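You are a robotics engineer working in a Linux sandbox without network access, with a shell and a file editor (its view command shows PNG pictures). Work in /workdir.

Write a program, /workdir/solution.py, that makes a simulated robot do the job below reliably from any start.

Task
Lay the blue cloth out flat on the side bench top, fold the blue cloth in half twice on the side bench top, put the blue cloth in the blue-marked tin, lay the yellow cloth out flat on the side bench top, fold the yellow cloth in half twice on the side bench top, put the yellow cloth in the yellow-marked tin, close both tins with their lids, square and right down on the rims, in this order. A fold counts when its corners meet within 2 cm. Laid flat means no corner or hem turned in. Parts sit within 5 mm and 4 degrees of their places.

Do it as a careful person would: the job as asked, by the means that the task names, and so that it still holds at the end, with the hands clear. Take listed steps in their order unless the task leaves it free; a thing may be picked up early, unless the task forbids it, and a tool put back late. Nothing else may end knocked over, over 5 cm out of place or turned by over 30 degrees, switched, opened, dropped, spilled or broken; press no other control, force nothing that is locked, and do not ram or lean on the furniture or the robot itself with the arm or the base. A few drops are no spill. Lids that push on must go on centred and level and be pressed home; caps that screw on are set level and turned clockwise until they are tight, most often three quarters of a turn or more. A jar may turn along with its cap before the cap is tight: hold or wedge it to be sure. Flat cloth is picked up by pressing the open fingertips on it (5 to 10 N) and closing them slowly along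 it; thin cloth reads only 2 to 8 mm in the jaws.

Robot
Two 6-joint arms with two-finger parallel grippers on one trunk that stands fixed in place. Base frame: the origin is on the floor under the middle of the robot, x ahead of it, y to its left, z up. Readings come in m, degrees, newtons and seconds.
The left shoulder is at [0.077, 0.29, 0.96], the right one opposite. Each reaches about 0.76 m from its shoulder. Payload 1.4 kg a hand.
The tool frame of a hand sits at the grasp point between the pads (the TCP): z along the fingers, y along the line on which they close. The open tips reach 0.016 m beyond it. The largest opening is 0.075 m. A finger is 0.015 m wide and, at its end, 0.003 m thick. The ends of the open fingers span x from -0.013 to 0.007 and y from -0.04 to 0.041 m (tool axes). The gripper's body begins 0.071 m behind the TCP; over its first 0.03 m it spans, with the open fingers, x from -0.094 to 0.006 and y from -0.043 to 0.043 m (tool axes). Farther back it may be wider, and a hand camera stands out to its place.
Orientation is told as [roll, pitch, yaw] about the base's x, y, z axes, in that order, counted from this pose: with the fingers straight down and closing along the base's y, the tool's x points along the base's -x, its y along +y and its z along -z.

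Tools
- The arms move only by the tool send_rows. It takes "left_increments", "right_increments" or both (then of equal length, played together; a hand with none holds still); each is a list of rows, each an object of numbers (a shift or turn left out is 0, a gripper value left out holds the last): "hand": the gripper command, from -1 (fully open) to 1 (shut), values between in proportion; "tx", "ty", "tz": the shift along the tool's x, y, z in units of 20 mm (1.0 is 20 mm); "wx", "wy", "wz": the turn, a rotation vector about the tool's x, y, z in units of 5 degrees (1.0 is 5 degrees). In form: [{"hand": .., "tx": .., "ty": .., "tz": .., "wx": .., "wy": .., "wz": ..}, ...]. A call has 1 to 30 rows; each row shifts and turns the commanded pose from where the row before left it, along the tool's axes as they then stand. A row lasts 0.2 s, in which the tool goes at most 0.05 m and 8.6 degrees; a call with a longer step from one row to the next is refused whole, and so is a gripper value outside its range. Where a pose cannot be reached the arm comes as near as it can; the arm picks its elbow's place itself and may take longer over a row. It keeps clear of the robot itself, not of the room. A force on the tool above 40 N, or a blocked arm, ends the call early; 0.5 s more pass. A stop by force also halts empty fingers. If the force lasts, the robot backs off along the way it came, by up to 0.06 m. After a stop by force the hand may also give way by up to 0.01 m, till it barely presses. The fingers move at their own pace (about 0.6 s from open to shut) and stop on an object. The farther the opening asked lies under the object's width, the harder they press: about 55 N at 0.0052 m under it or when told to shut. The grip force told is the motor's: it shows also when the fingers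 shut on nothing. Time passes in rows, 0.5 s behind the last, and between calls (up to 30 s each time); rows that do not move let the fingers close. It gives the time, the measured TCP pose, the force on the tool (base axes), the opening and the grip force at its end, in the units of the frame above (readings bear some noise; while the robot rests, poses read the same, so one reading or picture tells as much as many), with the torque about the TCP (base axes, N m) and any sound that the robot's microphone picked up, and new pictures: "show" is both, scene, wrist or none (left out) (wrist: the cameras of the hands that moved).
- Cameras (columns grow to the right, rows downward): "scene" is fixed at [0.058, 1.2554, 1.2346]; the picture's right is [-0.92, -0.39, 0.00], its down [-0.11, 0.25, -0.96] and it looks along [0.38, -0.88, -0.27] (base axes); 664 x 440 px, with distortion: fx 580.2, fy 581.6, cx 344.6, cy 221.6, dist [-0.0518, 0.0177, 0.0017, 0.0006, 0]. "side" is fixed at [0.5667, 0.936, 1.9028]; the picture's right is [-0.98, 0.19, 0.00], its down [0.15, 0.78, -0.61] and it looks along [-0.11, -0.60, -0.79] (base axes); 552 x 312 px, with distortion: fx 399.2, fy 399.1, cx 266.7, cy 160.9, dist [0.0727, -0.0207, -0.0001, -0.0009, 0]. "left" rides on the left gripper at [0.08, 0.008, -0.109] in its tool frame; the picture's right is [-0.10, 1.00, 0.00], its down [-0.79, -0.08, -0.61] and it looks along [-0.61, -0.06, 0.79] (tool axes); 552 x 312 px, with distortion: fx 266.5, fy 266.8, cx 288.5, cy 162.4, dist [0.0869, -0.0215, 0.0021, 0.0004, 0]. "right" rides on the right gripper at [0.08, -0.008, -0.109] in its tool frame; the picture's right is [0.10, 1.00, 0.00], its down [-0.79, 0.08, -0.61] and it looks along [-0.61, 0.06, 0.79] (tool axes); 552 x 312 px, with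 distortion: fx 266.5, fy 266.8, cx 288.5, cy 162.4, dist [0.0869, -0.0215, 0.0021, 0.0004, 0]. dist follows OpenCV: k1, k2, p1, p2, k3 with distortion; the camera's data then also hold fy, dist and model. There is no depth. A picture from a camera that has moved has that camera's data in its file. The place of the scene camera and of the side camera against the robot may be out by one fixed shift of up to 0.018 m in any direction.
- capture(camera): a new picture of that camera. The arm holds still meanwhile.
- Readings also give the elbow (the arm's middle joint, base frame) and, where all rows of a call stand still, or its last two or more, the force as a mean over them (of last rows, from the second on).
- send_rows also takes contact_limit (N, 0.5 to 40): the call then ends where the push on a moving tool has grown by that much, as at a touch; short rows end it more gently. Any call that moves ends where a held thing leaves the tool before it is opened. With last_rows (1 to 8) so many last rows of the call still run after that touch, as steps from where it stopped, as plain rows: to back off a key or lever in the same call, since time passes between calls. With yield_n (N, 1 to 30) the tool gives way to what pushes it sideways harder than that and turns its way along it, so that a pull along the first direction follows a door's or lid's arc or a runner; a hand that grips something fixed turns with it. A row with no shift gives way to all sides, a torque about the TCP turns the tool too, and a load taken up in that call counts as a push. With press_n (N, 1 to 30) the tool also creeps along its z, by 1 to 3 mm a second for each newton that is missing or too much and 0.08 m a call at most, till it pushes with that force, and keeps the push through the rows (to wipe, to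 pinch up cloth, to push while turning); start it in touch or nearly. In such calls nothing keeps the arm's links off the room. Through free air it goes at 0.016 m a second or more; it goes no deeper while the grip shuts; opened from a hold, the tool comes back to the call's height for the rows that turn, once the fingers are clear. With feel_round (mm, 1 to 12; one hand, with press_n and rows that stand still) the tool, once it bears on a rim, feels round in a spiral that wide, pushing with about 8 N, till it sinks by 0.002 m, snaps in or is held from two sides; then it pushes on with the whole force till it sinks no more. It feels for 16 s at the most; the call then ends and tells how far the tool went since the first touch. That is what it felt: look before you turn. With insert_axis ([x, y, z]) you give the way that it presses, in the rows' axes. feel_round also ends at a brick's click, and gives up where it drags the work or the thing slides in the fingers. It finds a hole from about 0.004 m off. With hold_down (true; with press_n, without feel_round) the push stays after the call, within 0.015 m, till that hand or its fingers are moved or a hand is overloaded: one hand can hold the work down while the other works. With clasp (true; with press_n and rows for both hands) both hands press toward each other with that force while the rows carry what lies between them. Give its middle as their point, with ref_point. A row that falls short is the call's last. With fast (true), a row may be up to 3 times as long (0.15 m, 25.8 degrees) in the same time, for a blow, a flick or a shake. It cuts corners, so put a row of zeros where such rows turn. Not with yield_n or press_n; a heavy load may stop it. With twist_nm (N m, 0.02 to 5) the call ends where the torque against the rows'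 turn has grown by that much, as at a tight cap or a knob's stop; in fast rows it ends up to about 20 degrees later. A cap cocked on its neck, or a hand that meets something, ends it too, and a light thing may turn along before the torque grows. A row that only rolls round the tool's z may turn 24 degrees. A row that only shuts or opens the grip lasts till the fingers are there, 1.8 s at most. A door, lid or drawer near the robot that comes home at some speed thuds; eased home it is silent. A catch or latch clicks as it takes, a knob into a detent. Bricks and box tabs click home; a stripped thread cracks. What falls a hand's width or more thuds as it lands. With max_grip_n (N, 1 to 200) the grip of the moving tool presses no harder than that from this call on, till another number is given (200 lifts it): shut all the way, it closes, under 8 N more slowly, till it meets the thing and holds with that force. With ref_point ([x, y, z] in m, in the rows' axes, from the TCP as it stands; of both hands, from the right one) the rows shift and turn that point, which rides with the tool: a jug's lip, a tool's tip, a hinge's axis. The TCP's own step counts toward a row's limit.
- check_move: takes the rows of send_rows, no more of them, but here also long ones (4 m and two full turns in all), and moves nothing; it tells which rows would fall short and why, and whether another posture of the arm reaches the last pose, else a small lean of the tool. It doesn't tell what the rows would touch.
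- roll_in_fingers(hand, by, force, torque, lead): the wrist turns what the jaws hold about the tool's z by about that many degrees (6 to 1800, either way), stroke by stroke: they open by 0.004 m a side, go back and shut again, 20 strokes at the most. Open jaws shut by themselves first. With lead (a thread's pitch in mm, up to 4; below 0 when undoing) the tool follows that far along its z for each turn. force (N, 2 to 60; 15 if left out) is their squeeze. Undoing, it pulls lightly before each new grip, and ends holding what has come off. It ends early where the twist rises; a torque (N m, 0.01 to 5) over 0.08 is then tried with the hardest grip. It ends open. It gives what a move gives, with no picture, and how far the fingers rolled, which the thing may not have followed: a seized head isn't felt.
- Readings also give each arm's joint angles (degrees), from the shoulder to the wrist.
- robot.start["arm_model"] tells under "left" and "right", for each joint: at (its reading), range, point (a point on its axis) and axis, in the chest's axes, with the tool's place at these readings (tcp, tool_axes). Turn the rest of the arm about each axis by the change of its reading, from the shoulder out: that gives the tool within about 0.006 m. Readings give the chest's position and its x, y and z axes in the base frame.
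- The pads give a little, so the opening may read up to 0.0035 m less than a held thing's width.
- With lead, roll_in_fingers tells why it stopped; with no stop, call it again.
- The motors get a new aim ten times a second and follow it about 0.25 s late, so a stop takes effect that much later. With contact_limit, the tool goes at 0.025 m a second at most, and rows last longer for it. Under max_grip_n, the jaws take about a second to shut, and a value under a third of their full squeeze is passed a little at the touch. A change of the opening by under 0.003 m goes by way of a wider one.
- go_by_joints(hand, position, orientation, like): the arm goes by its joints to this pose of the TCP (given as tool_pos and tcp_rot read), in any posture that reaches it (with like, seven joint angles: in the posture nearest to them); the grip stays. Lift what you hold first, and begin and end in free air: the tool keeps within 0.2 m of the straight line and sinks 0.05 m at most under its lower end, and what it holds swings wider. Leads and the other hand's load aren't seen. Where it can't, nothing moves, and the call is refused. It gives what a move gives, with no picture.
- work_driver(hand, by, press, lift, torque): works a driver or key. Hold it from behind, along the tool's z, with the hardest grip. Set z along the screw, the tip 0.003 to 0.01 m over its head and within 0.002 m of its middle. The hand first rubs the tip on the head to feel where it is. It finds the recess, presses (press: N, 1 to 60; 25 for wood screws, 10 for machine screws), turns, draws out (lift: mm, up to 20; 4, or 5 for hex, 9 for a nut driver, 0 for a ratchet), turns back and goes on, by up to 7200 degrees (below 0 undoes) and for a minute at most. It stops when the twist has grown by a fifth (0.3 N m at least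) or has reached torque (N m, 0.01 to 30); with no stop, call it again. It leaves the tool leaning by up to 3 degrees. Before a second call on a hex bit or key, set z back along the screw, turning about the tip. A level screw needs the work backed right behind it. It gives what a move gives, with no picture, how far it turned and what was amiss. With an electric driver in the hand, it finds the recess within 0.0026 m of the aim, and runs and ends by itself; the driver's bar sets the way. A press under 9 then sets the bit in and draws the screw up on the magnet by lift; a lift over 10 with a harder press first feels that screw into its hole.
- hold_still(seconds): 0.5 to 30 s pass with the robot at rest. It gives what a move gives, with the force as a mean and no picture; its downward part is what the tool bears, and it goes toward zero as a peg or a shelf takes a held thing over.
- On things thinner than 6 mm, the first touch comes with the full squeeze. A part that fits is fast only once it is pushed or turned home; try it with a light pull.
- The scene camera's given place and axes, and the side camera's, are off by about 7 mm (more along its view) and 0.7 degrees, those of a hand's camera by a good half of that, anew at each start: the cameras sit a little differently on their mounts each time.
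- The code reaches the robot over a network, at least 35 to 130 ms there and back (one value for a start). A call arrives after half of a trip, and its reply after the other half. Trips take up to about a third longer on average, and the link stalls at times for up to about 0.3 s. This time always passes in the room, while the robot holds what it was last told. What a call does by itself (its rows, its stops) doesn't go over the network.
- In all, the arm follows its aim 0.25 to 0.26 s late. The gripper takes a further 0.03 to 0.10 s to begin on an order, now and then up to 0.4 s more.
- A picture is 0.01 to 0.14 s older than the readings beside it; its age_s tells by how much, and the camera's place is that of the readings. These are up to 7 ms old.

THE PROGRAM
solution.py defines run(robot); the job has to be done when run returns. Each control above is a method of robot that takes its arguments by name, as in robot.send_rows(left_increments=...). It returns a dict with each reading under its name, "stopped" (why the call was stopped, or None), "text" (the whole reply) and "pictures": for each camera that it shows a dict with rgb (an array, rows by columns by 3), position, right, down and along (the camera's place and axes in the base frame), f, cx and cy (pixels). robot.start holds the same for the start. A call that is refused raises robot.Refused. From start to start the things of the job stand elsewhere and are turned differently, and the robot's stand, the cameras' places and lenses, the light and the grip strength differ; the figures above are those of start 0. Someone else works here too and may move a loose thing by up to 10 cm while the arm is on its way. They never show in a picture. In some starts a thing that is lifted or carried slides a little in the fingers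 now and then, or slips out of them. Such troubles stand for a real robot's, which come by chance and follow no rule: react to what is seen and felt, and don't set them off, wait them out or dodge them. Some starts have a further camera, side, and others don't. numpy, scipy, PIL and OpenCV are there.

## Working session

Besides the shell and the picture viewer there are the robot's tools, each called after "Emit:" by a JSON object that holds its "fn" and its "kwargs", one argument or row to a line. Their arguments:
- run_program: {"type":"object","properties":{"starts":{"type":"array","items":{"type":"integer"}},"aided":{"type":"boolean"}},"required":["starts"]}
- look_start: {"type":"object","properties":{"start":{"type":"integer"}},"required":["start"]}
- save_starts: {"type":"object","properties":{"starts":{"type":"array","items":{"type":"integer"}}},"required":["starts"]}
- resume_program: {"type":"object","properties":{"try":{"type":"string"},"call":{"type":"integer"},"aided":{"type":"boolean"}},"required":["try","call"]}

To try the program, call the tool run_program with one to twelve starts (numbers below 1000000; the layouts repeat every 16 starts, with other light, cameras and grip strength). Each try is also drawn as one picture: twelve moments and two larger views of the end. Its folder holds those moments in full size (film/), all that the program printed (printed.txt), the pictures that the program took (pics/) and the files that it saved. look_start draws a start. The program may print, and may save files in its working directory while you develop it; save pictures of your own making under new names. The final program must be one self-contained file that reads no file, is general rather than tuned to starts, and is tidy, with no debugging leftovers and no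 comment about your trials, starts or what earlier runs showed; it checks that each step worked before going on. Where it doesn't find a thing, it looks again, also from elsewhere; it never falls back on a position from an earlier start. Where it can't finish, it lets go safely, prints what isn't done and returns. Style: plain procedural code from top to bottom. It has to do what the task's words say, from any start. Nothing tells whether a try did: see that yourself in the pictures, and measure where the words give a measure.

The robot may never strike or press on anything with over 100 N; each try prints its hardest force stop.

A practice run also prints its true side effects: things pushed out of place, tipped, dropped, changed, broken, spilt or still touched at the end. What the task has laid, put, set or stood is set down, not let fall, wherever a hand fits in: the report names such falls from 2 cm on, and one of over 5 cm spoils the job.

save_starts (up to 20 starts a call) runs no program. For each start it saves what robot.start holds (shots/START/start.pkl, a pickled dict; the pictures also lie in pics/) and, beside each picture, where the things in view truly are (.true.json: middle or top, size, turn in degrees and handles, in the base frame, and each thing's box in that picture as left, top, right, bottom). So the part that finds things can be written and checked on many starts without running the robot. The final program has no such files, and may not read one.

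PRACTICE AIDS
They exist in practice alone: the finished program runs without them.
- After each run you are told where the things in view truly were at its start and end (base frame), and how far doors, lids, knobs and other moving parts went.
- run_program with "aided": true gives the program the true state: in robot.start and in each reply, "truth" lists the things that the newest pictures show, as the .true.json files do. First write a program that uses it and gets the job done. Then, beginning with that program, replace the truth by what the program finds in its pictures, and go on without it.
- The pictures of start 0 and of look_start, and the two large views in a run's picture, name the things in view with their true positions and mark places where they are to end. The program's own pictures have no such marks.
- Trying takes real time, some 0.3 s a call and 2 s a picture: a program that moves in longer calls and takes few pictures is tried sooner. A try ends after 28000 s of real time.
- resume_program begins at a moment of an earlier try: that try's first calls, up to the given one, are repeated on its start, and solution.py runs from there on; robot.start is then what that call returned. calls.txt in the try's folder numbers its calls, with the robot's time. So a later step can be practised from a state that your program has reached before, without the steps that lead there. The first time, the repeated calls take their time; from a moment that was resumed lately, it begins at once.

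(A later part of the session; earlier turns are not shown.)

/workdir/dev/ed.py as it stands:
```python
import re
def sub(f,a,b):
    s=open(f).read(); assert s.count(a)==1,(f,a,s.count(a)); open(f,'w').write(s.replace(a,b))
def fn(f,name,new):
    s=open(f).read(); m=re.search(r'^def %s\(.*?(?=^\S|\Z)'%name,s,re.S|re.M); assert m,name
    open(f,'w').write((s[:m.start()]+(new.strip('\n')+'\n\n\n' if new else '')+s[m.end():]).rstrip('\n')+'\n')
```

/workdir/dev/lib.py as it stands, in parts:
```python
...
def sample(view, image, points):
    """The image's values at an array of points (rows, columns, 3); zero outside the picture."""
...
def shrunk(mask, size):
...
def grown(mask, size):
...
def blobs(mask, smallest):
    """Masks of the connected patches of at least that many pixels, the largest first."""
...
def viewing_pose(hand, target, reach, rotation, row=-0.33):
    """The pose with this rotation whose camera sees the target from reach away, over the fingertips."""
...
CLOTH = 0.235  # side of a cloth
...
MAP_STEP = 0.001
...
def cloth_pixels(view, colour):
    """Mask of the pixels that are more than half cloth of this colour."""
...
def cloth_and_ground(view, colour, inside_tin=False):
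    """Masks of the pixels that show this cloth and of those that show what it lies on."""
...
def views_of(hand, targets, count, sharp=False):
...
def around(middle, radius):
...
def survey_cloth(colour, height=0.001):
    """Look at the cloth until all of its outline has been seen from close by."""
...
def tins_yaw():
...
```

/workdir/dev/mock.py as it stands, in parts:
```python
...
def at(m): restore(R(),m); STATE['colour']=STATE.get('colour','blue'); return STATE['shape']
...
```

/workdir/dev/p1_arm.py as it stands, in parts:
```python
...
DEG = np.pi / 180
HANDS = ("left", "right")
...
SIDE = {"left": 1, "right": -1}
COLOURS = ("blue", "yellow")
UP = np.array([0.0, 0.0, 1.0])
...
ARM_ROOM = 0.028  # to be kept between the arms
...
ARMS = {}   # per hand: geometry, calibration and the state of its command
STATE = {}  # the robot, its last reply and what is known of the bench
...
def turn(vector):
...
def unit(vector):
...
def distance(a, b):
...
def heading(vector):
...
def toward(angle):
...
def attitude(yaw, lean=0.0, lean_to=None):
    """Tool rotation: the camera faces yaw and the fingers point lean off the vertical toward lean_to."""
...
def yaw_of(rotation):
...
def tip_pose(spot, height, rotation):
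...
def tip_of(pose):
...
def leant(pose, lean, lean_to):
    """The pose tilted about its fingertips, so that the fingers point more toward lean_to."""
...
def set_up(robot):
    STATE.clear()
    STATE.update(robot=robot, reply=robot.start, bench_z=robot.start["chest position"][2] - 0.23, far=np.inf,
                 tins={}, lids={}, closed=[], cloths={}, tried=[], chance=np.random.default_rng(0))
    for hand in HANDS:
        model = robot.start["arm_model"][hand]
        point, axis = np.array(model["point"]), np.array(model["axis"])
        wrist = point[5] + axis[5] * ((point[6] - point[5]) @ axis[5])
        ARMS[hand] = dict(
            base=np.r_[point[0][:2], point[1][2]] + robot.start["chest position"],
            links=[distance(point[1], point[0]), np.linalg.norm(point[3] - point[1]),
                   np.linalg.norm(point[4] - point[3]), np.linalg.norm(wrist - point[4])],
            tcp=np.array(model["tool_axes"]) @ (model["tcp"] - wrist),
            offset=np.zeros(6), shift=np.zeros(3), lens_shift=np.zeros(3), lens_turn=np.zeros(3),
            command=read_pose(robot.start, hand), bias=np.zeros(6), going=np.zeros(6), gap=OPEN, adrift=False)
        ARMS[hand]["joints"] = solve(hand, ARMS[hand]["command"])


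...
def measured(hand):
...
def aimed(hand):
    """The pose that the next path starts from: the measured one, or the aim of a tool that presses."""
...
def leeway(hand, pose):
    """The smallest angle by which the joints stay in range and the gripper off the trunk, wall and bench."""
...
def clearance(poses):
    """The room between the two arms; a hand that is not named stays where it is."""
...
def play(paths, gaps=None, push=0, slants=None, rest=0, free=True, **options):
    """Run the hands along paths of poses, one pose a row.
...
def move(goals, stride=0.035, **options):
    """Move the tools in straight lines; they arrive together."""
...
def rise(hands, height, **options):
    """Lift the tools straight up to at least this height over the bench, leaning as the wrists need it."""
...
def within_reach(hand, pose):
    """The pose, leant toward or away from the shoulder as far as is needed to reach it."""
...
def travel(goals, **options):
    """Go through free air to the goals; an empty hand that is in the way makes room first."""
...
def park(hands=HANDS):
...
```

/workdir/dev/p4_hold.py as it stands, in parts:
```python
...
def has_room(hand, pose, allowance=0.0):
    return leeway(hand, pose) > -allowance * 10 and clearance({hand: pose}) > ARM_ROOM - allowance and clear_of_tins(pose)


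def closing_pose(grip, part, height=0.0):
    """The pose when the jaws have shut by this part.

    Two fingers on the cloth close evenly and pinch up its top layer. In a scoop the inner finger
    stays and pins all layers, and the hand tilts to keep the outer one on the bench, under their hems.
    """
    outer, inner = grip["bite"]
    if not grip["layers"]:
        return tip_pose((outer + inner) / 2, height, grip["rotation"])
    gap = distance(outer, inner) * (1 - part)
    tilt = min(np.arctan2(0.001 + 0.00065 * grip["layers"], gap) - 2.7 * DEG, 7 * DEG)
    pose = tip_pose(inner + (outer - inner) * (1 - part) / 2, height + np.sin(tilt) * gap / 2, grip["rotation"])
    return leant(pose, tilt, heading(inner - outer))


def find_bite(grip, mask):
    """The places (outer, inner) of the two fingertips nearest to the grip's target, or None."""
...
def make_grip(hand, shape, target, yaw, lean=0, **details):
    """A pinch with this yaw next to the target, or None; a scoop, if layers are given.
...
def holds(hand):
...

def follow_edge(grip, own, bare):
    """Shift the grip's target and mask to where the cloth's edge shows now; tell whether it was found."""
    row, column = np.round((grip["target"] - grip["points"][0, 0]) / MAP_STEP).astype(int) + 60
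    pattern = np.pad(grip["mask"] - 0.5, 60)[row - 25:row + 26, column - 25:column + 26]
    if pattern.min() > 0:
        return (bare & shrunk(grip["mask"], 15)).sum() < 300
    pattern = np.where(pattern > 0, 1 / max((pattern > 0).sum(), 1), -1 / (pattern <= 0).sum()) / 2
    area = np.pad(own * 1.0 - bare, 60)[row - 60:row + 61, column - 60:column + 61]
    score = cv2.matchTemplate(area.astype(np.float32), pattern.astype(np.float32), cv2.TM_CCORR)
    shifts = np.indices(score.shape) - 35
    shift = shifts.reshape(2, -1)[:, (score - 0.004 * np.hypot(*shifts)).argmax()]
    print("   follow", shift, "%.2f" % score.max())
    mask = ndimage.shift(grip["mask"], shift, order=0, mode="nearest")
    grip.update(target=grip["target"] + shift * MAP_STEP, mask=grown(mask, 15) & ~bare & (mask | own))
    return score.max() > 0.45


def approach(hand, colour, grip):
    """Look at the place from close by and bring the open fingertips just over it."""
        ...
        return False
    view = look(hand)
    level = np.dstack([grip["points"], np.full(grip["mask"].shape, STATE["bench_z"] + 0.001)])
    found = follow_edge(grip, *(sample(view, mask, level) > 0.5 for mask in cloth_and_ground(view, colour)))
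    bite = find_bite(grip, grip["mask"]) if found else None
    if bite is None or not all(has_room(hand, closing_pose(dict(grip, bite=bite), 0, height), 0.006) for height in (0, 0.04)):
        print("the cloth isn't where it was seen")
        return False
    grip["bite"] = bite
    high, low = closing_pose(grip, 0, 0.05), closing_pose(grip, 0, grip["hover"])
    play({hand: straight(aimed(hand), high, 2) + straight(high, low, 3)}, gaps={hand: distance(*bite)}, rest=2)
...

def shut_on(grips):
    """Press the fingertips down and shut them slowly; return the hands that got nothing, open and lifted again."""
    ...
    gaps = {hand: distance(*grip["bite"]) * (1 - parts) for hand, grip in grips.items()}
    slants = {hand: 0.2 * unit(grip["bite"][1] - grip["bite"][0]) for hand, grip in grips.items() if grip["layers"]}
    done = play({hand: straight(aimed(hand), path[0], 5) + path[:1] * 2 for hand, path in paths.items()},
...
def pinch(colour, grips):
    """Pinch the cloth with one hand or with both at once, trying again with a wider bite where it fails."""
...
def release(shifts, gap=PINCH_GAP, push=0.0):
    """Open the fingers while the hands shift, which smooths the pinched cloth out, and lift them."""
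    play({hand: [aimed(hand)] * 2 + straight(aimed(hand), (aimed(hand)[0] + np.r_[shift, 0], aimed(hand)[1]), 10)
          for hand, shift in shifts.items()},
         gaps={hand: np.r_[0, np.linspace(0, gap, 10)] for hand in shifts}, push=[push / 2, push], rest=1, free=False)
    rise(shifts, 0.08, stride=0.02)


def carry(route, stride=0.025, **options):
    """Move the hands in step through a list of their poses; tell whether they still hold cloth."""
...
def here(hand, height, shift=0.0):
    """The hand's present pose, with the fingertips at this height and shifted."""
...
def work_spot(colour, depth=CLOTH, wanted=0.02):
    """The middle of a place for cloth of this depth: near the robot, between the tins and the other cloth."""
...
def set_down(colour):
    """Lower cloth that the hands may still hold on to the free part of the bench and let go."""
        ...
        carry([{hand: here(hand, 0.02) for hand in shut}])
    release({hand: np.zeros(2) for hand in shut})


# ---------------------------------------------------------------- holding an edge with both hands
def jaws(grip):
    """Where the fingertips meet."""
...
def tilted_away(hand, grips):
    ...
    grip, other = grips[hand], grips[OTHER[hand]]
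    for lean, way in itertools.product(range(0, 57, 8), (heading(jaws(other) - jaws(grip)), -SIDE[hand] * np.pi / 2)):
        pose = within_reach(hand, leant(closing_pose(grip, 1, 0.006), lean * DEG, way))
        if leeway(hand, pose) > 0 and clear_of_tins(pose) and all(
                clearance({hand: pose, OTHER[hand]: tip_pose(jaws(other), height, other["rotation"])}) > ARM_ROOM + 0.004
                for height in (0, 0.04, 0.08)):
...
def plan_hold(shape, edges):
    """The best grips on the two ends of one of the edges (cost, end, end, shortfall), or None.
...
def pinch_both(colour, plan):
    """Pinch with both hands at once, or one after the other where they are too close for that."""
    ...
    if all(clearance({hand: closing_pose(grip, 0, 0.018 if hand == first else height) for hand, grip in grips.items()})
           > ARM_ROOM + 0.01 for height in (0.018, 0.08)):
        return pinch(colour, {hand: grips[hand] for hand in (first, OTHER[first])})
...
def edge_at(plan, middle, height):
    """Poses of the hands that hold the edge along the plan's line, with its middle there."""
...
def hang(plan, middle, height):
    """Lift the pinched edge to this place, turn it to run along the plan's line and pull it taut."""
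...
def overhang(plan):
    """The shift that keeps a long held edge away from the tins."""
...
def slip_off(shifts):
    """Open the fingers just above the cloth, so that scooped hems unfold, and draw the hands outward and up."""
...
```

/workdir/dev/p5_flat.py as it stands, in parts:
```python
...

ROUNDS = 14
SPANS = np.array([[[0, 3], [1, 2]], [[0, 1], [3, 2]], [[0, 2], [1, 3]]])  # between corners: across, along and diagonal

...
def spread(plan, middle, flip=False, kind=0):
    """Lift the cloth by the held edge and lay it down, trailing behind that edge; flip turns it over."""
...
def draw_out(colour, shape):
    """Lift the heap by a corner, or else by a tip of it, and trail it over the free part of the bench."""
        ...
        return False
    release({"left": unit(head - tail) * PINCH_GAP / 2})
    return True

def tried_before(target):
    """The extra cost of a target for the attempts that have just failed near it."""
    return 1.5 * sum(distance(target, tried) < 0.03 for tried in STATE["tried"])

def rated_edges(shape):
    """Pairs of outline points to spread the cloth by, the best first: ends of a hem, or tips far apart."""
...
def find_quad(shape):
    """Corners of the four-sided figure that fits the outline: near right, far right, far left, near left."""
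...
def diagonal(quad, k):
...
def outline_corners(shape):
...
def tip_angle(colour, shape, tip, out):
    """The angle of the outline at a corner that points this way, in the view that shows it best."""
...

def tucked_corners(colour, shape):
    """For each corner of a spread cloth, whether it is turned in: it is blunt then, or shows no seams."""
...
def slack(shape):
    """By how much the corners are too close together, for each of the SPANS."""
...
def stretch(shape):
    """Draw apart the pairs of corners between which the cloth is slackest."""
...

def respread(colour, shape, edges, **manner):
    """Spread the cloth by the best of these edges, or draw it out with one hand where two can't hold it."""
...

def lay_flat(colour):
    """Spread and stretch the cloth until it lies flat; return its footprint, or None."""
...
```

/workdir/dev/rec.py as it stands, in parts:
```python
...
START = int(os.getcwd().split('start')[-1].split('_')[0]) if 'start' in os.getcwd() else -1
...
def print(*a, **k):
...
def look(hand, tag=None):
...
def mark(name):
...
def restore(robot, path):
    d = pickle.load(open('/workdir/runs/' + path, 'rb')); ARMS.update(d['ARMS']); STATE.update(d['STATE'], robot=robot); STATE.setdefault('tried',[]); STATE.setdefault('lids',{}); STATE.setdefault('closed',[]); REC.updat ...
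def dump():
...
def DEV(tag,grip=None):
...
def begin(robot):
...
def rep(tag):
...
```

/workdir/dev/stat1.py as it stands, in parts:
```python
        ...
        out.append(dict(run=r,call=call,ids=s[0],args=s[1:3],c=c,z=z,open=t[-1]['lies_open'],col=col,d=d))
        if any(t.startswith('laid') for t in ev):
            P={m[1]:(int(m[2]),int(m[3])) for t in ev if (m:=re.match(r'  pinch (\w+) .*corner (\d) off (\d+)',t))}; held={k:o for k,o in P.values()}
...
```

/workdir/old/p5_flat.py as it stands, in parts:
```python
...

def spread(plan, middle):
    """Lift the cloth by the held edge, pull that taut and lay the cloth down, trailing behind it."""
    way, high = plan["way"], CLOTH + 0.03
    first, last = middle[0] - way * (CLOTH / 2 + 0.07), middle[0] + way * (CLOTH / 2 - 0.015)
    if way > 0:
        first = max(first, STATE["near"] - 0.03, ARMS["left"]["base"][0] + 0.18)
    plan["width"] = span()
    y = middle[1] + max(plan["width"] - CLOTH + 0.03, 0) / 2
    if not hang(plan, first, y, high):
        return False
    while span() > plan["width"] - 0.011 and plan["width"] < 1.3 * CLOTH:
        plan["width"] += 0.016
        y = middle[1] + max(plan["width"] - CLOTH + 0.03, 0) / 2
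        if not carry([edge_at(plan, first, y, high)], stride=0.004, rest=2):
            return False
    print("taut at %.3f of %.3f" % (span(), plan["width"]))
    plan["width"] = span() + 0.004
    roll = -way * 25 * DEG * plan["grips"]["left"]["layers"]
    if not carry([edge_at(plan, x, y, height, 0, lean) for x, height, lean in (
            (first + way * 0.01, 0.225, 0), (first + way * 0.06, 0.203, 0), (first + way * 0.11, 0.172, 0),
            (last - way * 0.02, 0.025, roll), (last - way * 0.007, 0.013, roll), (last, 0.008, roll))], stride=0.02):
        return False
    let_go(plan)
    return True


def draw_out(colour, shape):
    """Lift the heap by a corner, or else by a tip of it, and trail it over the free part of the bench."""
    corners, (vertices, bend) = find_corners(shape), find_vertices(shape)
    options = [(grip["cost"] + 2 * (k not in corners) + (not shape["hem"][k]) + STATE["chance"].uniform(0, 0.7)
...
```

```bash
cd /workdir/dev && sed -i "s/if any(t.startswith('laid') for t in ev):/if any(t.startswith('laid') for t in ev) and any(t.startswith('plan') for t in ev):/" stat1.py && python3 stat1.py 056 >/dev/null; python3 t_flat.py 056 066
```

```text
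066:19@314 0.98 T -6  5  1 -6 -6  2 z  1 11  1  1 | a1.06 S -4 -0 -3 -7 -6 -5 A  99  94  99 112 seam 27 11 28 30
066:19@285 0.97 T -3  2 -0  5 -3  6 z  1 11  1  2 | a1.03 S -4 -1 -8  6 -3 -3 A 101 123 100 109 seam 25 24 22 30
066:16@233 0.95 T  2  2  7 -0  7  1 z  1  1  2  1 | a1.02 S -1 -1  9 -2  3  1 A 128 118 110 101 seam 21  3 16 24
066:26@417 0.96 T  7  3  6  1  1 11 z  9 13  1  1 | a1.04 S  1 -4  1  1 -2  1 A 143  94 108 120 seam 26 -8 24 30
066:18@266 0.96 T  2  4  4 12 11  4 z  5  3  1  8 | a1.03 S -7  4  3 14  7  3 A 111 104 125 121 seam  8 16 23 29
066:13@511 0.94 T  3  9 13  1  6 12 z  5  1 13  5 | a1.02 S  1 16 12  1  7 15 A 111 147  99  99 seam 29 18 17 28
066:15@306 0.97 T  5  4 15 -0 10  7 z 13 18  3  1 | a1.04 S  6  3 -0  1  6  0 A 145  89 109 100 seam  3  8 13 23
066:26@391 0.97 T 14  4  6  7  5 17 z  9 13  1  1 | a1.03 S  0 -4  1 13  3  5 A 149  80 105 154 seam 28  2 22 28
066:16@367 0.95 T 17  2  2  5 17  1 z  1  1  2  1 | a1.03 S 14  1  5  5 18  1 A 133 111 100 135 seam  9 14 11 15
056:1 @316 0.94 T -2  5 16 10  3 18 z  1  1  1  1 | a1.01 S  0 10 15  7  3 20 A  97 122 120 105 seam 29  9 27 28
066:4 @454 0.97 T  2 12 -1  2 -7 18 z  4 13  1  9 | a1.01 S  2  7 -3  3 -5 12 A 119 104  89 132 seam 22  2 22 28
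056:1 @186 0.94 T  7  1 18 -2 10  8 z-26  1  1  3 | a1.01 S -2  3 31 -0 14  9 A 119 130  93  99 seam 19 24 24 29
066:16@322 0.95 T 20  3  2  5 16  5 z  1  1  3  1 | a1.03 S 19  1  7  4 17  5 A 140 109 116 102 seam -9 10  8 19
056:2 @336 0.98 T -1 13 12 -2 -4 20 z  3  1  5  3 | a1.03 S -5 10 -2 -1 -7  9 A 120 160 101  97 seam 24 11 20 28
066:15@262 0.95 T 18  7 19  5 12 23 z 15 20  3  1 | a1.02 S 18  4  5  5 11 10 A 136  89  97 124 seam -9 12 -0 28
066:15@336 0.96 T  6 15 17 10 23 11 z 13 19  3  1 | a1.02 S 10 12  1 11 21  3 A 147 102 116 105 seam  5 15 20 18
056:3 @388 0.94 T  4 16 14  7  5 25 z  1  1  1  1 | a1.02 S  5  4  5  7  7  8 A 104 151 112 119 seam  8  0 28 30
066:7 @434 0.96 T -2 17 24 -0 -0 29 z  1  1  2  3 | a1.02 S -1 18 10  1  3 18 A 107 175  94 101 seam 23  6 28 27
066:7 @348 0.95 T 14 15 33 -3 11 32 z  1  1  3  2 | a1.00 S  8 17 18 -3 11 18 A 177 177  97 116 seam 23 -2 25 28
066:4 @428 0.93 T  1  9 -1 35  9 23 z  2 12  1 10 | a0.97 S  3  9 -3 34 12 20 A 110  97  98 118 seam 15 13 22 26
066:7 @377 0.95 T 22 15 27  9 10 43 z  1  1  3  1 | a1.00 S 18 13 15 10 10 30 A 162 172  95 114 seam 23  2 27 17
056:6 @121 0.95 T 44 -2 26 -0 38 13 z 24  1  1  2 | a1.00 S 27  3 21 -2 23 13 A 123 120 104 133 seam -4 22 23 29
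056:7 @300 0.91 T 11 10  2 41  2 46 z  6  4  4  1 | a0.96 S 12 10  5 25  3 34 A 115 110 114 173 seam 30  1 25 10
066:18@219 0.91 T 24  2 50  7 49 12 z  6  1  2  1 | a0.97 S  2  0 42  5 22 12 A 118 110 108 106 seam -7 -1 17 25
056:7 @425 0.91 T  8 15  9 29 -5 51 z  2  3  2  1 | a0.98 S  8 16  7 12 -7 39 A 106  96 113 169 seam 28  3 27 10
066:14@468 0.94 T 15 19 -1 49 64 -0 z  1  6  1  1 | a1.01 S 13  2 -3 33 34 -1 A 129  98 119 126 seam 29 19  0 29
066:15@217 0.91 T 56  7 40 -0 64 15 z  1 16  9  3 | a0.96 S 35  6 21 -4 36  7 A 130 103  83 102 seam -1 -3 12 28
056:4 @458 0.95 T 16 23 28 24  2 66 z  1  4  2  1 | a0.99 S 16 -4 32  9  4 34 A 114 171 111 167 seam 27 -2 22 10
056:4 @361 0.94 T 14 32 35 12 -7 79 z  1  8  8  1 | a1.02 S 13 -2 40 -3 -6 42 A 122 173 105 163 seam 27 -3 26 13
066:16@275 0.91 T 86  3 34 28 58 55 z  1  1  2  1 | a0.98 S 23  1 45 10 27 30 A 170 105 110 145 seam  2 14 14  9
```

```bash
cd /workdir/dev && python3 - <<'E'
from ed import *
fn('p4_hold.py','follow_edge','''def follow_edge(grip, own, bare):
    """Shift the grip's target and mask to where the cloth's edge shows now; tell whether it was found."""
    if shrunk(grip["mask"], 51)[tuple(np.round((grip["target"] - grip["points"][0, 0]) / MAP_STEP).astype(int))]:
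        return (bare & shrunk(grip["mask"], 15)).sum() < 300
    seen = (own * 0.6 - bare) * np.exp(-((grip["points"] - grip["target"]) ** 2).sum(2) / 0.03 ** 2)
    area = np.pad(grip["mask"] * 2.0 - 1, 35, mode="edge")
    score = cv2.matchTemplate(area.astype(np.float32), seen.astype(np.float32), cv2.TM_CCORR) / (np.abs(seen).sum() + 30)
    shifts = 35 - np.indices(score.shape)
    best = (score - 0.004 * np.hypot(*shifts)).argmax()
    shift = shifts.reshape(2, -1)[:, best]
    print("   follow", shift, "%.2f" % score.flat[best])
    mask = ndimage.shift(grip["mask"], shift, order=0, mode="nearest")
    grip.update(target=grip["target"] + shift * MAP_STEP, mask=grown(mask, 15) & ~bare & (mask | own))
    return score.flat[best] > 0.45
''')
sub('p4_hold.py','''    if shrunk(grip["mask"], 51)[tuple(np.round((grip["target"] - grip["points"][0, 0]) / MAP_STEP).astype(int))]:
        return (bare & shrunk(grip["mask"], 15)).sum() < 300
    seen = (own * 0.6 - bare) * np.exp(-((grip["points"] - grip["target"]) ** 2).sum(2) / 0.03 ** 2)
''','''    off = np.linalg.norm(grip["points"] - grip["target"], axis=2)
    if grip["mask"][off < 0.025].all():
        return (bare & shrunk(grip["mask"], 15)).sum() < 300
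    seen = (own * 0.6 - bare) * np.exp(-(off / 0.03) ** 2)
''')
sub('p4_hold.py','leeway(hand, pose) > -allowance * 10 and','leeway(hand, pose) > -allowance * 2 and')
sub('p4_hold.py','''    found = follow_edge(grip, *(sample(view, mask, level) > 0.5 for mask in cloth_and_ground(view, colour)))
    bite = find_bite(grip, grip["mask"]) if found else None
    if bite is None or not all(has_room(hand, closing_pose(dict(grip, bite=bite), 0, height), 0.006) for height in (0, 0.04)):
        print("the cloth isn't where it was seen")
        return False
    grip["bite"] = bite
''','''    found = follow_edge(grip, *(sample(view, mask, level) > 0.5 for mask in cloth_and_ground(view, colour)))
    bite = found and bite_with_room(hand, grip, spot)
    if not bite:
        print("the cloth isn't where it was seen", found, find_bite(grip, grip["mask"]) is not None)
        return False
    grip["bite"] = bite
''')
sub('p4_hold.py','''def approach(hand''','''def bite_with_room(hand, grip, planned):
    """The bite at the grip's target, or nearer to the planned place if the hand has no room there; or None."""
    for part in (0, 0.3, 0.6, 1):
        bite = find_bite(dict(grip, target=grip["target"] + (planned - grip["target"]) * part), grip["mask"])
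        if bite and all(has_room(hand, closing_pose(dict(grip, bite=bite), 0, height), 0.006) for height in (0, 0.03)):
            return bite
    return None


def approach(hand''')
sub('p4_hold.py','''    for lean, way in itertools.product(range(0, 57, 8), (heading(jaws(other) - jaws(grip)), -SIDE[hand] * np.pi / 2)):''','''    ways = heading(jaws(other) - jaws(grip)), -SIDE[hand] * np.pi / 2
    for spare, lean, way in itertools.product((0.022, 0.004), range(0, 57, 8), ways):''')
sub('p4_hold.py','''other["rotation"])}) > ARM_ROOM + 0.004''','''other["rotation"])}) > ARM_ROOM + spare''')
sub('p4_hold.py','''           > ARM_ROOM + 0.01 for height in (0.018, 0.08)):''','''           > ARM_ROOM + 0.016 for height in (0.018, 0.08)):''')
sub('p4_hold.py','''    tilt = min(np.arctan2(0.001 + 0.00065 * grip["layers"], gap) - 2.7 * DEG, 7 * DEG)''','''    tilt = min(np.arctan2(0.001 + 0.00065 * grip["layers"], gap) + V["tilt"] * DEG, 7 * DEG)''')
sub('p4_hold.py','''{hand: 0.2 * unit(grip["bite"][1]''','''{hand: V["lead"] * unit(grip["bite"][1]''')
fn('p4_hold.py','pinch','''def pinch(colour, grips, tries=3):
    """Pinch the cloth with one hand or with both at once, trying again with a wider bite where it fails."""
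    missed = list(grips)
    for _ in range(tries):
        if not all(approach(hand, colour, grips[hand]) for hand in missed):
            return False
        missed = shut_on({hand: grips[hand] for hand in missed})
        if not missed:
            return all(holds(hand) for hand in grips)
        for hand in missed:
            grips[hand]["gap"] += 0.007
    return False
''')
fn('p5_flat.py','shake','')
fn('p5_flat.py','spread','''def spread(plan, middle):
    """Lift the cloth by the held edge and lay it down, trailing behind that edge.

    The hands come down backward, which lays out the tips that dangle beyond them.
    """
    way, gap = np.array([plan["way"], 0]), max(grip["gap"] for grip in plan["grips"].values())
    first, last = middle - way * (CLOTH / 2 + 0.07), middle + way * (CLOTH / 2 - 0.03)
    first[0] = max(first[0], STATE["near"] - 0.03, ARMS["left"]["base"][0] + 0.18)
    route = ((first + way * 0.01, 0.215), (first + way * 0.06, 0.19), (first + way * 0.12, 0.155), (last - way * 0.01, 0.036), (last, 0.026))
    if not (hang(plan, first, CLOTH + 0.03) and carry([edge_at(plan, spot + overhang(plan), up) for spot, up in route], stride=0.02)):
        return False
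    outward = {hand: unit((plan["rotations"][hand] @ grip["rotation"].T @ np.r_[grip["bite"][0] - grip["bite"][1], 0])[:2])
               for hand, grip in plan["grips"].items()}
    slant = {hand: unit(way + SIDE[hand] * plan["line"]) for hand in HANDS}
    if not carry([{hand: here(hand, 0.004, -0.02 * slant[hand]) for hand in HANDS}], stride=0.005, rest=1):
        return False
    print("laid")
    release({hand: outward[hand] * gap / 2 + 0.022 * slant[hand] for hand in HANDS}, gap, 5)
    if V["iron"]:
        iron(outward)
    return rise(HANDS, 0.08, stride=0.02)


def iron(ways):
    """Brush the open fingers outward over the tips that stand up beyond them, and press those flat."""
    steps = ((0, 0.005), (0, 0.009), (0, 0.009), (0.005, 0.008), (0.01, 0.007), (0.013, 0.005), (0.013, 0))
    play({hand: [within_reach(hand, tip_pose(tip_of(measured(hand))[:2] + way * out, up, aimed(hand)[1])) for out, up in steps]
          for hand, way in ways.items()}, push=[0] * len(steps) + [2], rest=3, free=False)
''')
sub('p4_hold.py','''    """Open the fingers while the hands shift, which smooths the pinched cloth out, and lift them."""''','''    """Open the fingers while the hands shift, which smooths the pinched cloth out."""''')
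sub('p4_hold.py','''push=[push / 2, push], rest=1, free=False)
    rise(shifts, 0.08, stride=0.02)
''','''push=[push / 2, push], rest=1, free=False)
''')
sub('p4_hold.py','''    release({hand: np.zeros(2) for hand in shut})
''','''    release({hand: np.zeros(2) for hand in shut})
    rise(shut, 0.08, stride=0.02)
''')
sub('p5_flat.py','''    release({"left": unit(head - tail) * PINCH_GAP / 2})
    return True''','''    release({"left": unit(head - tail) * PINCH_GAP / 2})
    return rise(["left"], 0.08, stride=0.02)''')
sub('p5_flat.py','return 1.5 * sum(distance(target, tried)','return 2.5 * sum(distance(target, tried)')
fn('p5_flat.py','tucked_corners','''def corner_faults(colour, shape):
    """For each corner of a spread cloth: whether it is turned in, which blunts it, and how far it falls short of a full square's."""
    quad, corners = find_quad(shape), outline_corners(shape)
    angles = np.array([tip_angle(colour, shape, corners[k], diagonal(quad, k)) for k in range(4)])
    short = np.array([np.sort(slack(shape)[(SPANS == k).any(2)])[:2].mean() for k in range(4)])
    print("flat? area %.2f" % (shape["area"] / CLOTH ** 2), np.round(slack(shape).ravel() * 1e3), np.round(angles / DEG), np.round(short * 1e3))
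    return angles > 152 * DEG, short
''')
fn('p5_flat.py','respread','''def respread(colour, shape, edges):
    """Spread the cloth by the best of these edges, or draw it out with one hand where two can't hold it."""
    plan = plan_hold(shape, edges)
    if plan is None:
        done = draw_out(colour, shape)
    else:
        print("plan: way", plan["way"], "cost %.1f" % plan["cost"])
        STATE["tried"] += [grip["target"] for grip in plan["grips"].values()]
        done = pinch_both(colour, plan) and spread(plan, work_spot(colour) + [0, plan["shift"]])
    if done:
        STATE["cloths"][colour], STATE["tried"] = around(work_spot(colour), 0.16), []
''')
fn('p5_flat.py','lay_flat','''def flatten(colour, shape, tolerance):
    """Tell whether the cloth lies flat; if it doesn't, spread or stretch it once."""
    edges = rated_edges(shape)[:8]
    if shape["area"] > 0.8 * CLOTH ** 2:
        (tucked, short), corners, worst = corner_faults(colour, shape), outline_corners(shape), slack(shape).max()
        if max(worst, 0.024 * tucked.any()) < tolerance + 0.002 * STATE["stretches"] and shape["area"] > 0.96 * CLOTH ** 2:
            return True
        if not tucked.any() and worst < 0.045 and STATE["stretches"] < 2:
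            stretch(shape)
            STATE["stretches"] += 1
            return False
        faults = np.maximum(3 * tucked, np.clip(short / 0.01, 0, 4)) + list(map(tried_before, corners))
        edges = [(cost + 4, *rest) for cost, *rest in edges[:3]] + [
            (faults[ends].sum() + STATE["chance"].uniform(0, 1), *corners[ends], 0) for ends in SPANS[:2].reshape(4, 2)]
    STATE["stretches"] = 0
    respread(colour, shape, edges)
    return False
''')
sub('p5_flat.py','ROUNDS = 14\n','')
sub('p1_arm.py','tried=[], chance','tried=[], stretches=0, chance')
E
cat > p6_fold.py <<'E'


# ---------------------------------------------------------------- folding

ROUNDS = 30  # of looking at a cloth and doing what it needs next


def side_middle(shape, ends):
    """The point of the outline that lies half way between two corners."""
    return shape["outline"][np.linalg.norm(shape["outline"] - ends[:, None], axis=2).max(0).argmin()]


def fold_fault(shape, folds):
    """By how much the outline is off that of a cloth that is folded in half this often."""
    sides = np.sort(cv2.minAreaRect(shape["outline"].astype(np.float32))[1])
    print("extent", folds, np.round(sides * 1e3), "fill %.2f" % (shape["area"] / sides.prod()))
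    return max(np.abs(sides - np.array([0.52, 1.03 / folds]) * CLOTH).max(), (0.9 - shape["area"] / sides.prod()) * CLOTH)


def first_fold(colour, shape):
    """Lift the cloth by the middles of its side hems, so that it hangs doubled, and lay it down with the corners trailing."""
    corners, grips = outline_corners(shape), {}
    for hand, ends in zip(HANDS, (corners[[3, 2]], corners[[0, 1]])):
        yaw = heading(ends[1] - ends[0]) - SIDE[hand] * np.pi / 2
        grips[hand] = make_grip(hand, shape, side_middle(shape, ends), yaw, 15, margin=0.007)
    if not (all(grips.values()) and pinch(colour, grips, 1)):
        return False
    plan = dict(line=toward(np.pi / 2), rotations={hand: turn((-SIDE[hand] * np.pi / 2 - grip["yaw"]) * UP) @ grip["rotation"]
                                                   for hand, grip in grips.items()})
    middle = work_spot(colour, CLOTH / 2, 0.04)
    STATE["cloths"][colour] = around(middle, 0.13)
    route = ((-0.145, 0.135), (-0.135, 0.115), (-0.055, 0.085), (0.005, 0.03), (0.023, 0.012), (0.035, 0.008))
    if not (hang(plan, middle + [route[0][0], 0], route[0][1]) and [rep("hang")]
            and carry([edge_at(plan, middle + [ahead, 0], up) for ahead, up in route[1:]], stride=0.012)):
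        return False
    slip_off(dict.fromkeys(HANDS, np.array([0.025, 0])))
    rep("fold1")
    return True


def tin_lean(colour):
    """By how many degrees the right hand has to lean to reach into the tin."""
    return next((lean for lean in range(0, 43, 3)
                 if leeway("right", tip_pose(STATE["tins"][colour], 0.01, attitude(tins_yaw(), lean * DEG))) > 0), 0)


def hanging_length(colour):
    """How far the cloth hangs down from the right hand's fingertips, as the left hand's camera sees it."""
    tip, yaw = tip_of(measured("right")), yaw_of(measured("right")[1])
    travel({"left": within_reach("left", viewing_pose("left", tip - 0.07 * UP, 0.33, attitude(yaw - 75 * DEG, 5 * DEG)))}, rest=2)
    view = look("left")
    points = tip + np.arange(-0.13, 0.13, 0.002)[:, None] * np.r_[toward(yaw), 0] - np.arange(0, 0.17, 0.002)[:, None, None] * UP
    parts = blobs(sample(view, cloth_pixels(view, colour), points) > 0.5, 300)
    print("hangs", [(part.any(1).nonzero()[0][-1] * 2, part.any(0).sum() * 2, part.sum() * 4) for part in parts[:1]])
    return parts[0].any(1).nonzero()[0][-1] * 0.002 if parts else 0.0


def second_fold(colour, shape):
    """Lift the doubled cloth by a wide, firm pinch in its middle, which takes both layers, and lay it down to the right."""
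    corners = find_quad(shape)
    hem, crease = side_middle(shape, corners[[0, 3]]), side_middle(shape, corners[[1, 2]])
    yaw = heading(corners[3] - corners[0]) - np.pi / 2
    park(["left"])
    grip = make_grip("right", shape, hem + (crease - hem) * V["part"], yaw, tin_lean(colour) * V["lean"], gap=0.064, push=V["p2"])
    if not (grip and pinch(colour, {"right": grip}, 1)):
        return False
    rep("pinched")
    middle, rotation = work_spot(colour, CLOTH / 2, 0.04) - [0.025, 0], turn(-yaw * UP) @ grip["rotation"]
    STATE["cloths"][colour] = around(middle + [0.02, 0], 0.09)
    route = [{"right": leant(tip_pose(middle + [0, aside], up, rotation), roll * DEG, np.pi / 2)} for aside, up, roll in (
        (0.125, 0.135, 0), (0.11, 0.118, 0), (0.04, 0.085, 10), (-0.01, 0.04, 30), (-0.035, 0.01, 40),
        (-0.055, 0.026, 40), (-0.075, 0.055, 35), (-0.075, 0.09, 10))]
    if not (carry([{"right": here("right", 0.135)}, route[0]], stride=0.015, rest=2) and [rep("hang"), hanging_length(colour)]
            and carry(route[1:5], stride=0.012, rest=1)):
        return False
    move({"right": here("right", 0.016)}, gaps={"right": 0.02}, rest=2, free=False)
    carry(route[5:], stride=0.012)
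    rep("fold2")
    return True


def stow(colour, shape):
    """Scoop the folded cloth up by its last fold and trail it into its tin, unless layers are left hanging."""
    corners, tin, square = find_quad(shape), STATE["tins"][colour], tins_yaw()
    yaw = heading(corners[1] - corners[0])
    park(["left"])
    grip = make_grip("right", shape, corners[0] + 0.42 * (corners[1] - corners[0]), yaw, tin_lean(colour),
                     gap=V["g4"], layers=4, push=13, hover=0.03)
    if not (grip and pinch(colour, {"right": grip}, 1)):
        return False
    rep("pinched")
    ends, length = (shape["outline"] - grip["bite"][1]) @ toward(yaw), ((shape["outline"] - grip["bite"][1]) @ toward(yaw + np.pi / 2)).max()
    spot, rotation = tin - toward(square) * (ends.min() + ends.max()) / 2, turn((square - yaw) * UP) @ grip["rotation"]
    route = [{"right": tip_pose(spot + toward(square + np.pi / 2) * aside, up, rotation)} for aside, up in (
        (0.12, 0.15), (0.055, 0.15), (0.055, length + 0.02), (0.055 - 0.4 * length, 0.9 * length),
        (0.055 - 0.7 * length, 0.65 * length), (0.055 - 0.93 * length, 0.35 * length), (0.05 - length, 0.012))]
    if not carry([{"right": here("right", length, [0, 0.02])}, {"right": here("right", 0.15, [0, 0.02])}], stride=0.02, rest=2):
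        return False
    rep("hang")
    print("hang wanted %.0f" % (length * 1e3))
    if hanging_length(colour) > length + 0.035:
        print("the fingers didn't get all layers")
        return False
    if not (carry(route[:2], stride=0.02, rest=3) and carry(route[2:], stride=0.01, rest=1)):
        return False
    slip_off({"right": toward(square - np.pi / 2) * 0.014})
    rep("stowed")
    print("tin", np.round(tin * 1e3))
    return True


def put_away(colour):
    """Lay the cloth flat, fold it twice and put it in its tin; a fold that has gone wrong is opened again."""
    folds = 0
    for count in range(ROUNDS):
        if OVER(): return False
        set_down(colour)
        park(["right"])
        shape, spare = survey_cloth(colour), 0.02 * (count / ROUNDS) ** 2
        STATE["shape"] = shape; DEV("state"); mark("round")
        if shape is None:
            return False
        if folds == 2 and fold_fault(shape, 2) < 0.018 + spare:
            if stow(colour, shape):
                return True
        elif folds and fold_fault(shape, 1) < 0.014 + spare:
            second_fold(colour, shape)
            folds = 2
        elif flatten(colour, shape, 0.008 + 1.5 * spare):
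            first_fold(colour, shape)
            folds = 1
        else:
            folds = 0
    return False
E
cat > x_flat.py <<'E'

LIMIT=1050
def OVER(): return STATE['reply']['time']>LIMIT
K={4:0,7:1,9:2,12:3,13:4,14:5,15:6,16:7,18:8,19:9,21:10,26:11,0:0,1:1}.get(START,START)
PINCH_PUSH,PINCH_GAP=((14,.034),(8,.046),(14,.042))[K%3]
V=dict(iron=K%4>0,part=.36,lean=K//2%2,p2=(12,16)[K//4%2])
V['tilt'],V['lead'],V['g4']=((-2.7,.2,.05),(0,.45,.05),(0,.45,.038),(-1,.6,.05))[(K+K//4)%4]
def run(robot):
    begin(robot)
    for colour in COLOURS[::1-2*(START//16%2)]:
        STATE['colour']=colour; print('COLOUR',colour,V,PINCH_PUSH,PINCH_GAP)
        if not put_away(colour): break
        views_of('right',around(STATE['tins'][colour],0.08),2,True); del STATE['cloths'][colour]
E
sed -i "s/STATE.setdefault('tried',\[\]);/STATE.setdefault('tried',[]); STATE.setdefault('stretches',0);/" rec.py
python3 build.py x_flat; ls ../runs/066_start19/*.pkl; python3 mock.py <<'E'
V['lean']=1
s=at('066_start19/mark_316.pkl'); c=STATE['colour']; print(flatten(c,s,-1)); STATE['stretches']=2; print(flatten(c,s,-1)); park(); print(first_fold(c,s))
s=at('066_start19/mark_374.pkl'); print(fold_fault(s,1))
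def hanging_length(colour):
    tip, yaw = tip_of(measured("right")), yaw_of(measured("right")[1]); p=viewing_pose("left", tip - 0.07 * UP, 0.33, attitude(yaw - 75 * DEG, 5 * DEG))
    travel({"left": within_reach("left", p)}, rest=2); print(p[0],leeway('left',p)/DEG,clearance({})); return 0
print(second_fold(c,s))
s=at('066_start19/mark_404.pkl'); print(fold_fault(s,2)); print(stow(c,s))
E
```

```text
../runs/066_start19/data.pkl
../runs/066_start19/mark_316.pkl
../runs/066_start19/mark_374.pkl
../runs/066_start19/mark_404.pkl
../runs/066_start19/mark_433.pkl
../runs/066_start19/mark_68.pkl
[0 573s 0r] flat? area 1.03 [-3.  4.  0. -4. -2.  0.] [100.  92.  98. 110.] [-3.  0. -3. -4.]
[0 573s 0r] False
[0 573s 0r] flat? area 1.03 [-3.  4.  0. -4. -2.  0.] [100.  92.  98. 110.] [-3.  0. -3. -4.]
[0 573s 1r] plan: way -1 cost 1.4
[0 585s 1r]   pinch left [0.31 0.16] yaw 47 lean 0 corner 0 off nan gap 2.0 tilt -0.0 outer -1,-0.0 inner 1,-0.0 F 3,-0 T -0.03
[0 598s 1r]   pinch right [ 0.3  -0.07] yaw -47 lean 0 corner 0 off nan gap 2.0 tilt -0.0 outer -1,-0.0 inner 1,-0.0 F 1,1 T 0.00
[0 619s 1r] taut at 0.310 of 0.310
[0 626s 2r] laid
[0 631s 2r] False
[0 650s 2r]   pinch left [0.43 0.16] yaw -93 lean 15 corner 0 off nan gap 2.0 tilt -0.0 outer -1,-0.0 inner 1,-0.0 F 2,-0 T -0.06
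[0 650s 2r]   pinch right [ 0.42 -0.08] yaw 89 lean 15 corner 0 off nan gap 2.0 tilt 0.0 outer -1,-0.0 inner 1,-0.0 F -2,1 T 0.00
[0 668s 2r] taut at 0.314 of 0.314
[0 668s 2r] hang no truth
[0 677s 2r] fold1 no truth
[0 677s 2r] True
[0 665s 2r] extent 1 [124. 250.] fill 0.92
[0 665s 2r] 0.008006296586990369
[0 679s 2r]   pinch right [0.38 0.03] yaw 1 lean 21 corner 0 off nan gap 2.0 tilt 0.0 outer -1,-0.0 inner 1,-0.0 F 0,0 T -0.02
[0 680s 2r] pinched no truth
[0 685s 2r] hang no truth
[0 689s 2r] CLEAR -0.030959113666853166
[0 691s 2r] [0.367 0.214 0.997] 8.497780571533253 -0.030959113666853215
[0 699s 2r] fold2 no truth
[0 699s 2r] True
[0 715s 2r] extent 2 [127. 132.] fill 0.94
[0 715s 2r] 0.011257659411430365
[0 728s 2r]   pinch right [ 0.37 -0.03] yaw 0 lean 21 corner 0 off nan gap 2.0 tilt 7.0 outer -1,-0.2 inner 1,0.1 F 0,0 T 0.05
[0 730s 2r] pinched no truth
[0 732s 2r] hang no truth
[0 732s 2r] hang wanted 79
[0 734s 2r] CLEAR 0.01992042611463684
[0 737s 2r] CLEAR -0.02960585966147246
[0 738s 2r] [0.362 0.092 1.012] 0.844527731420174 -0.029605859661472576
[0 751s 2r] stowed no truth
[0 751s 2r] tin [ 585. -211.]
[0 751s 2r] True
```

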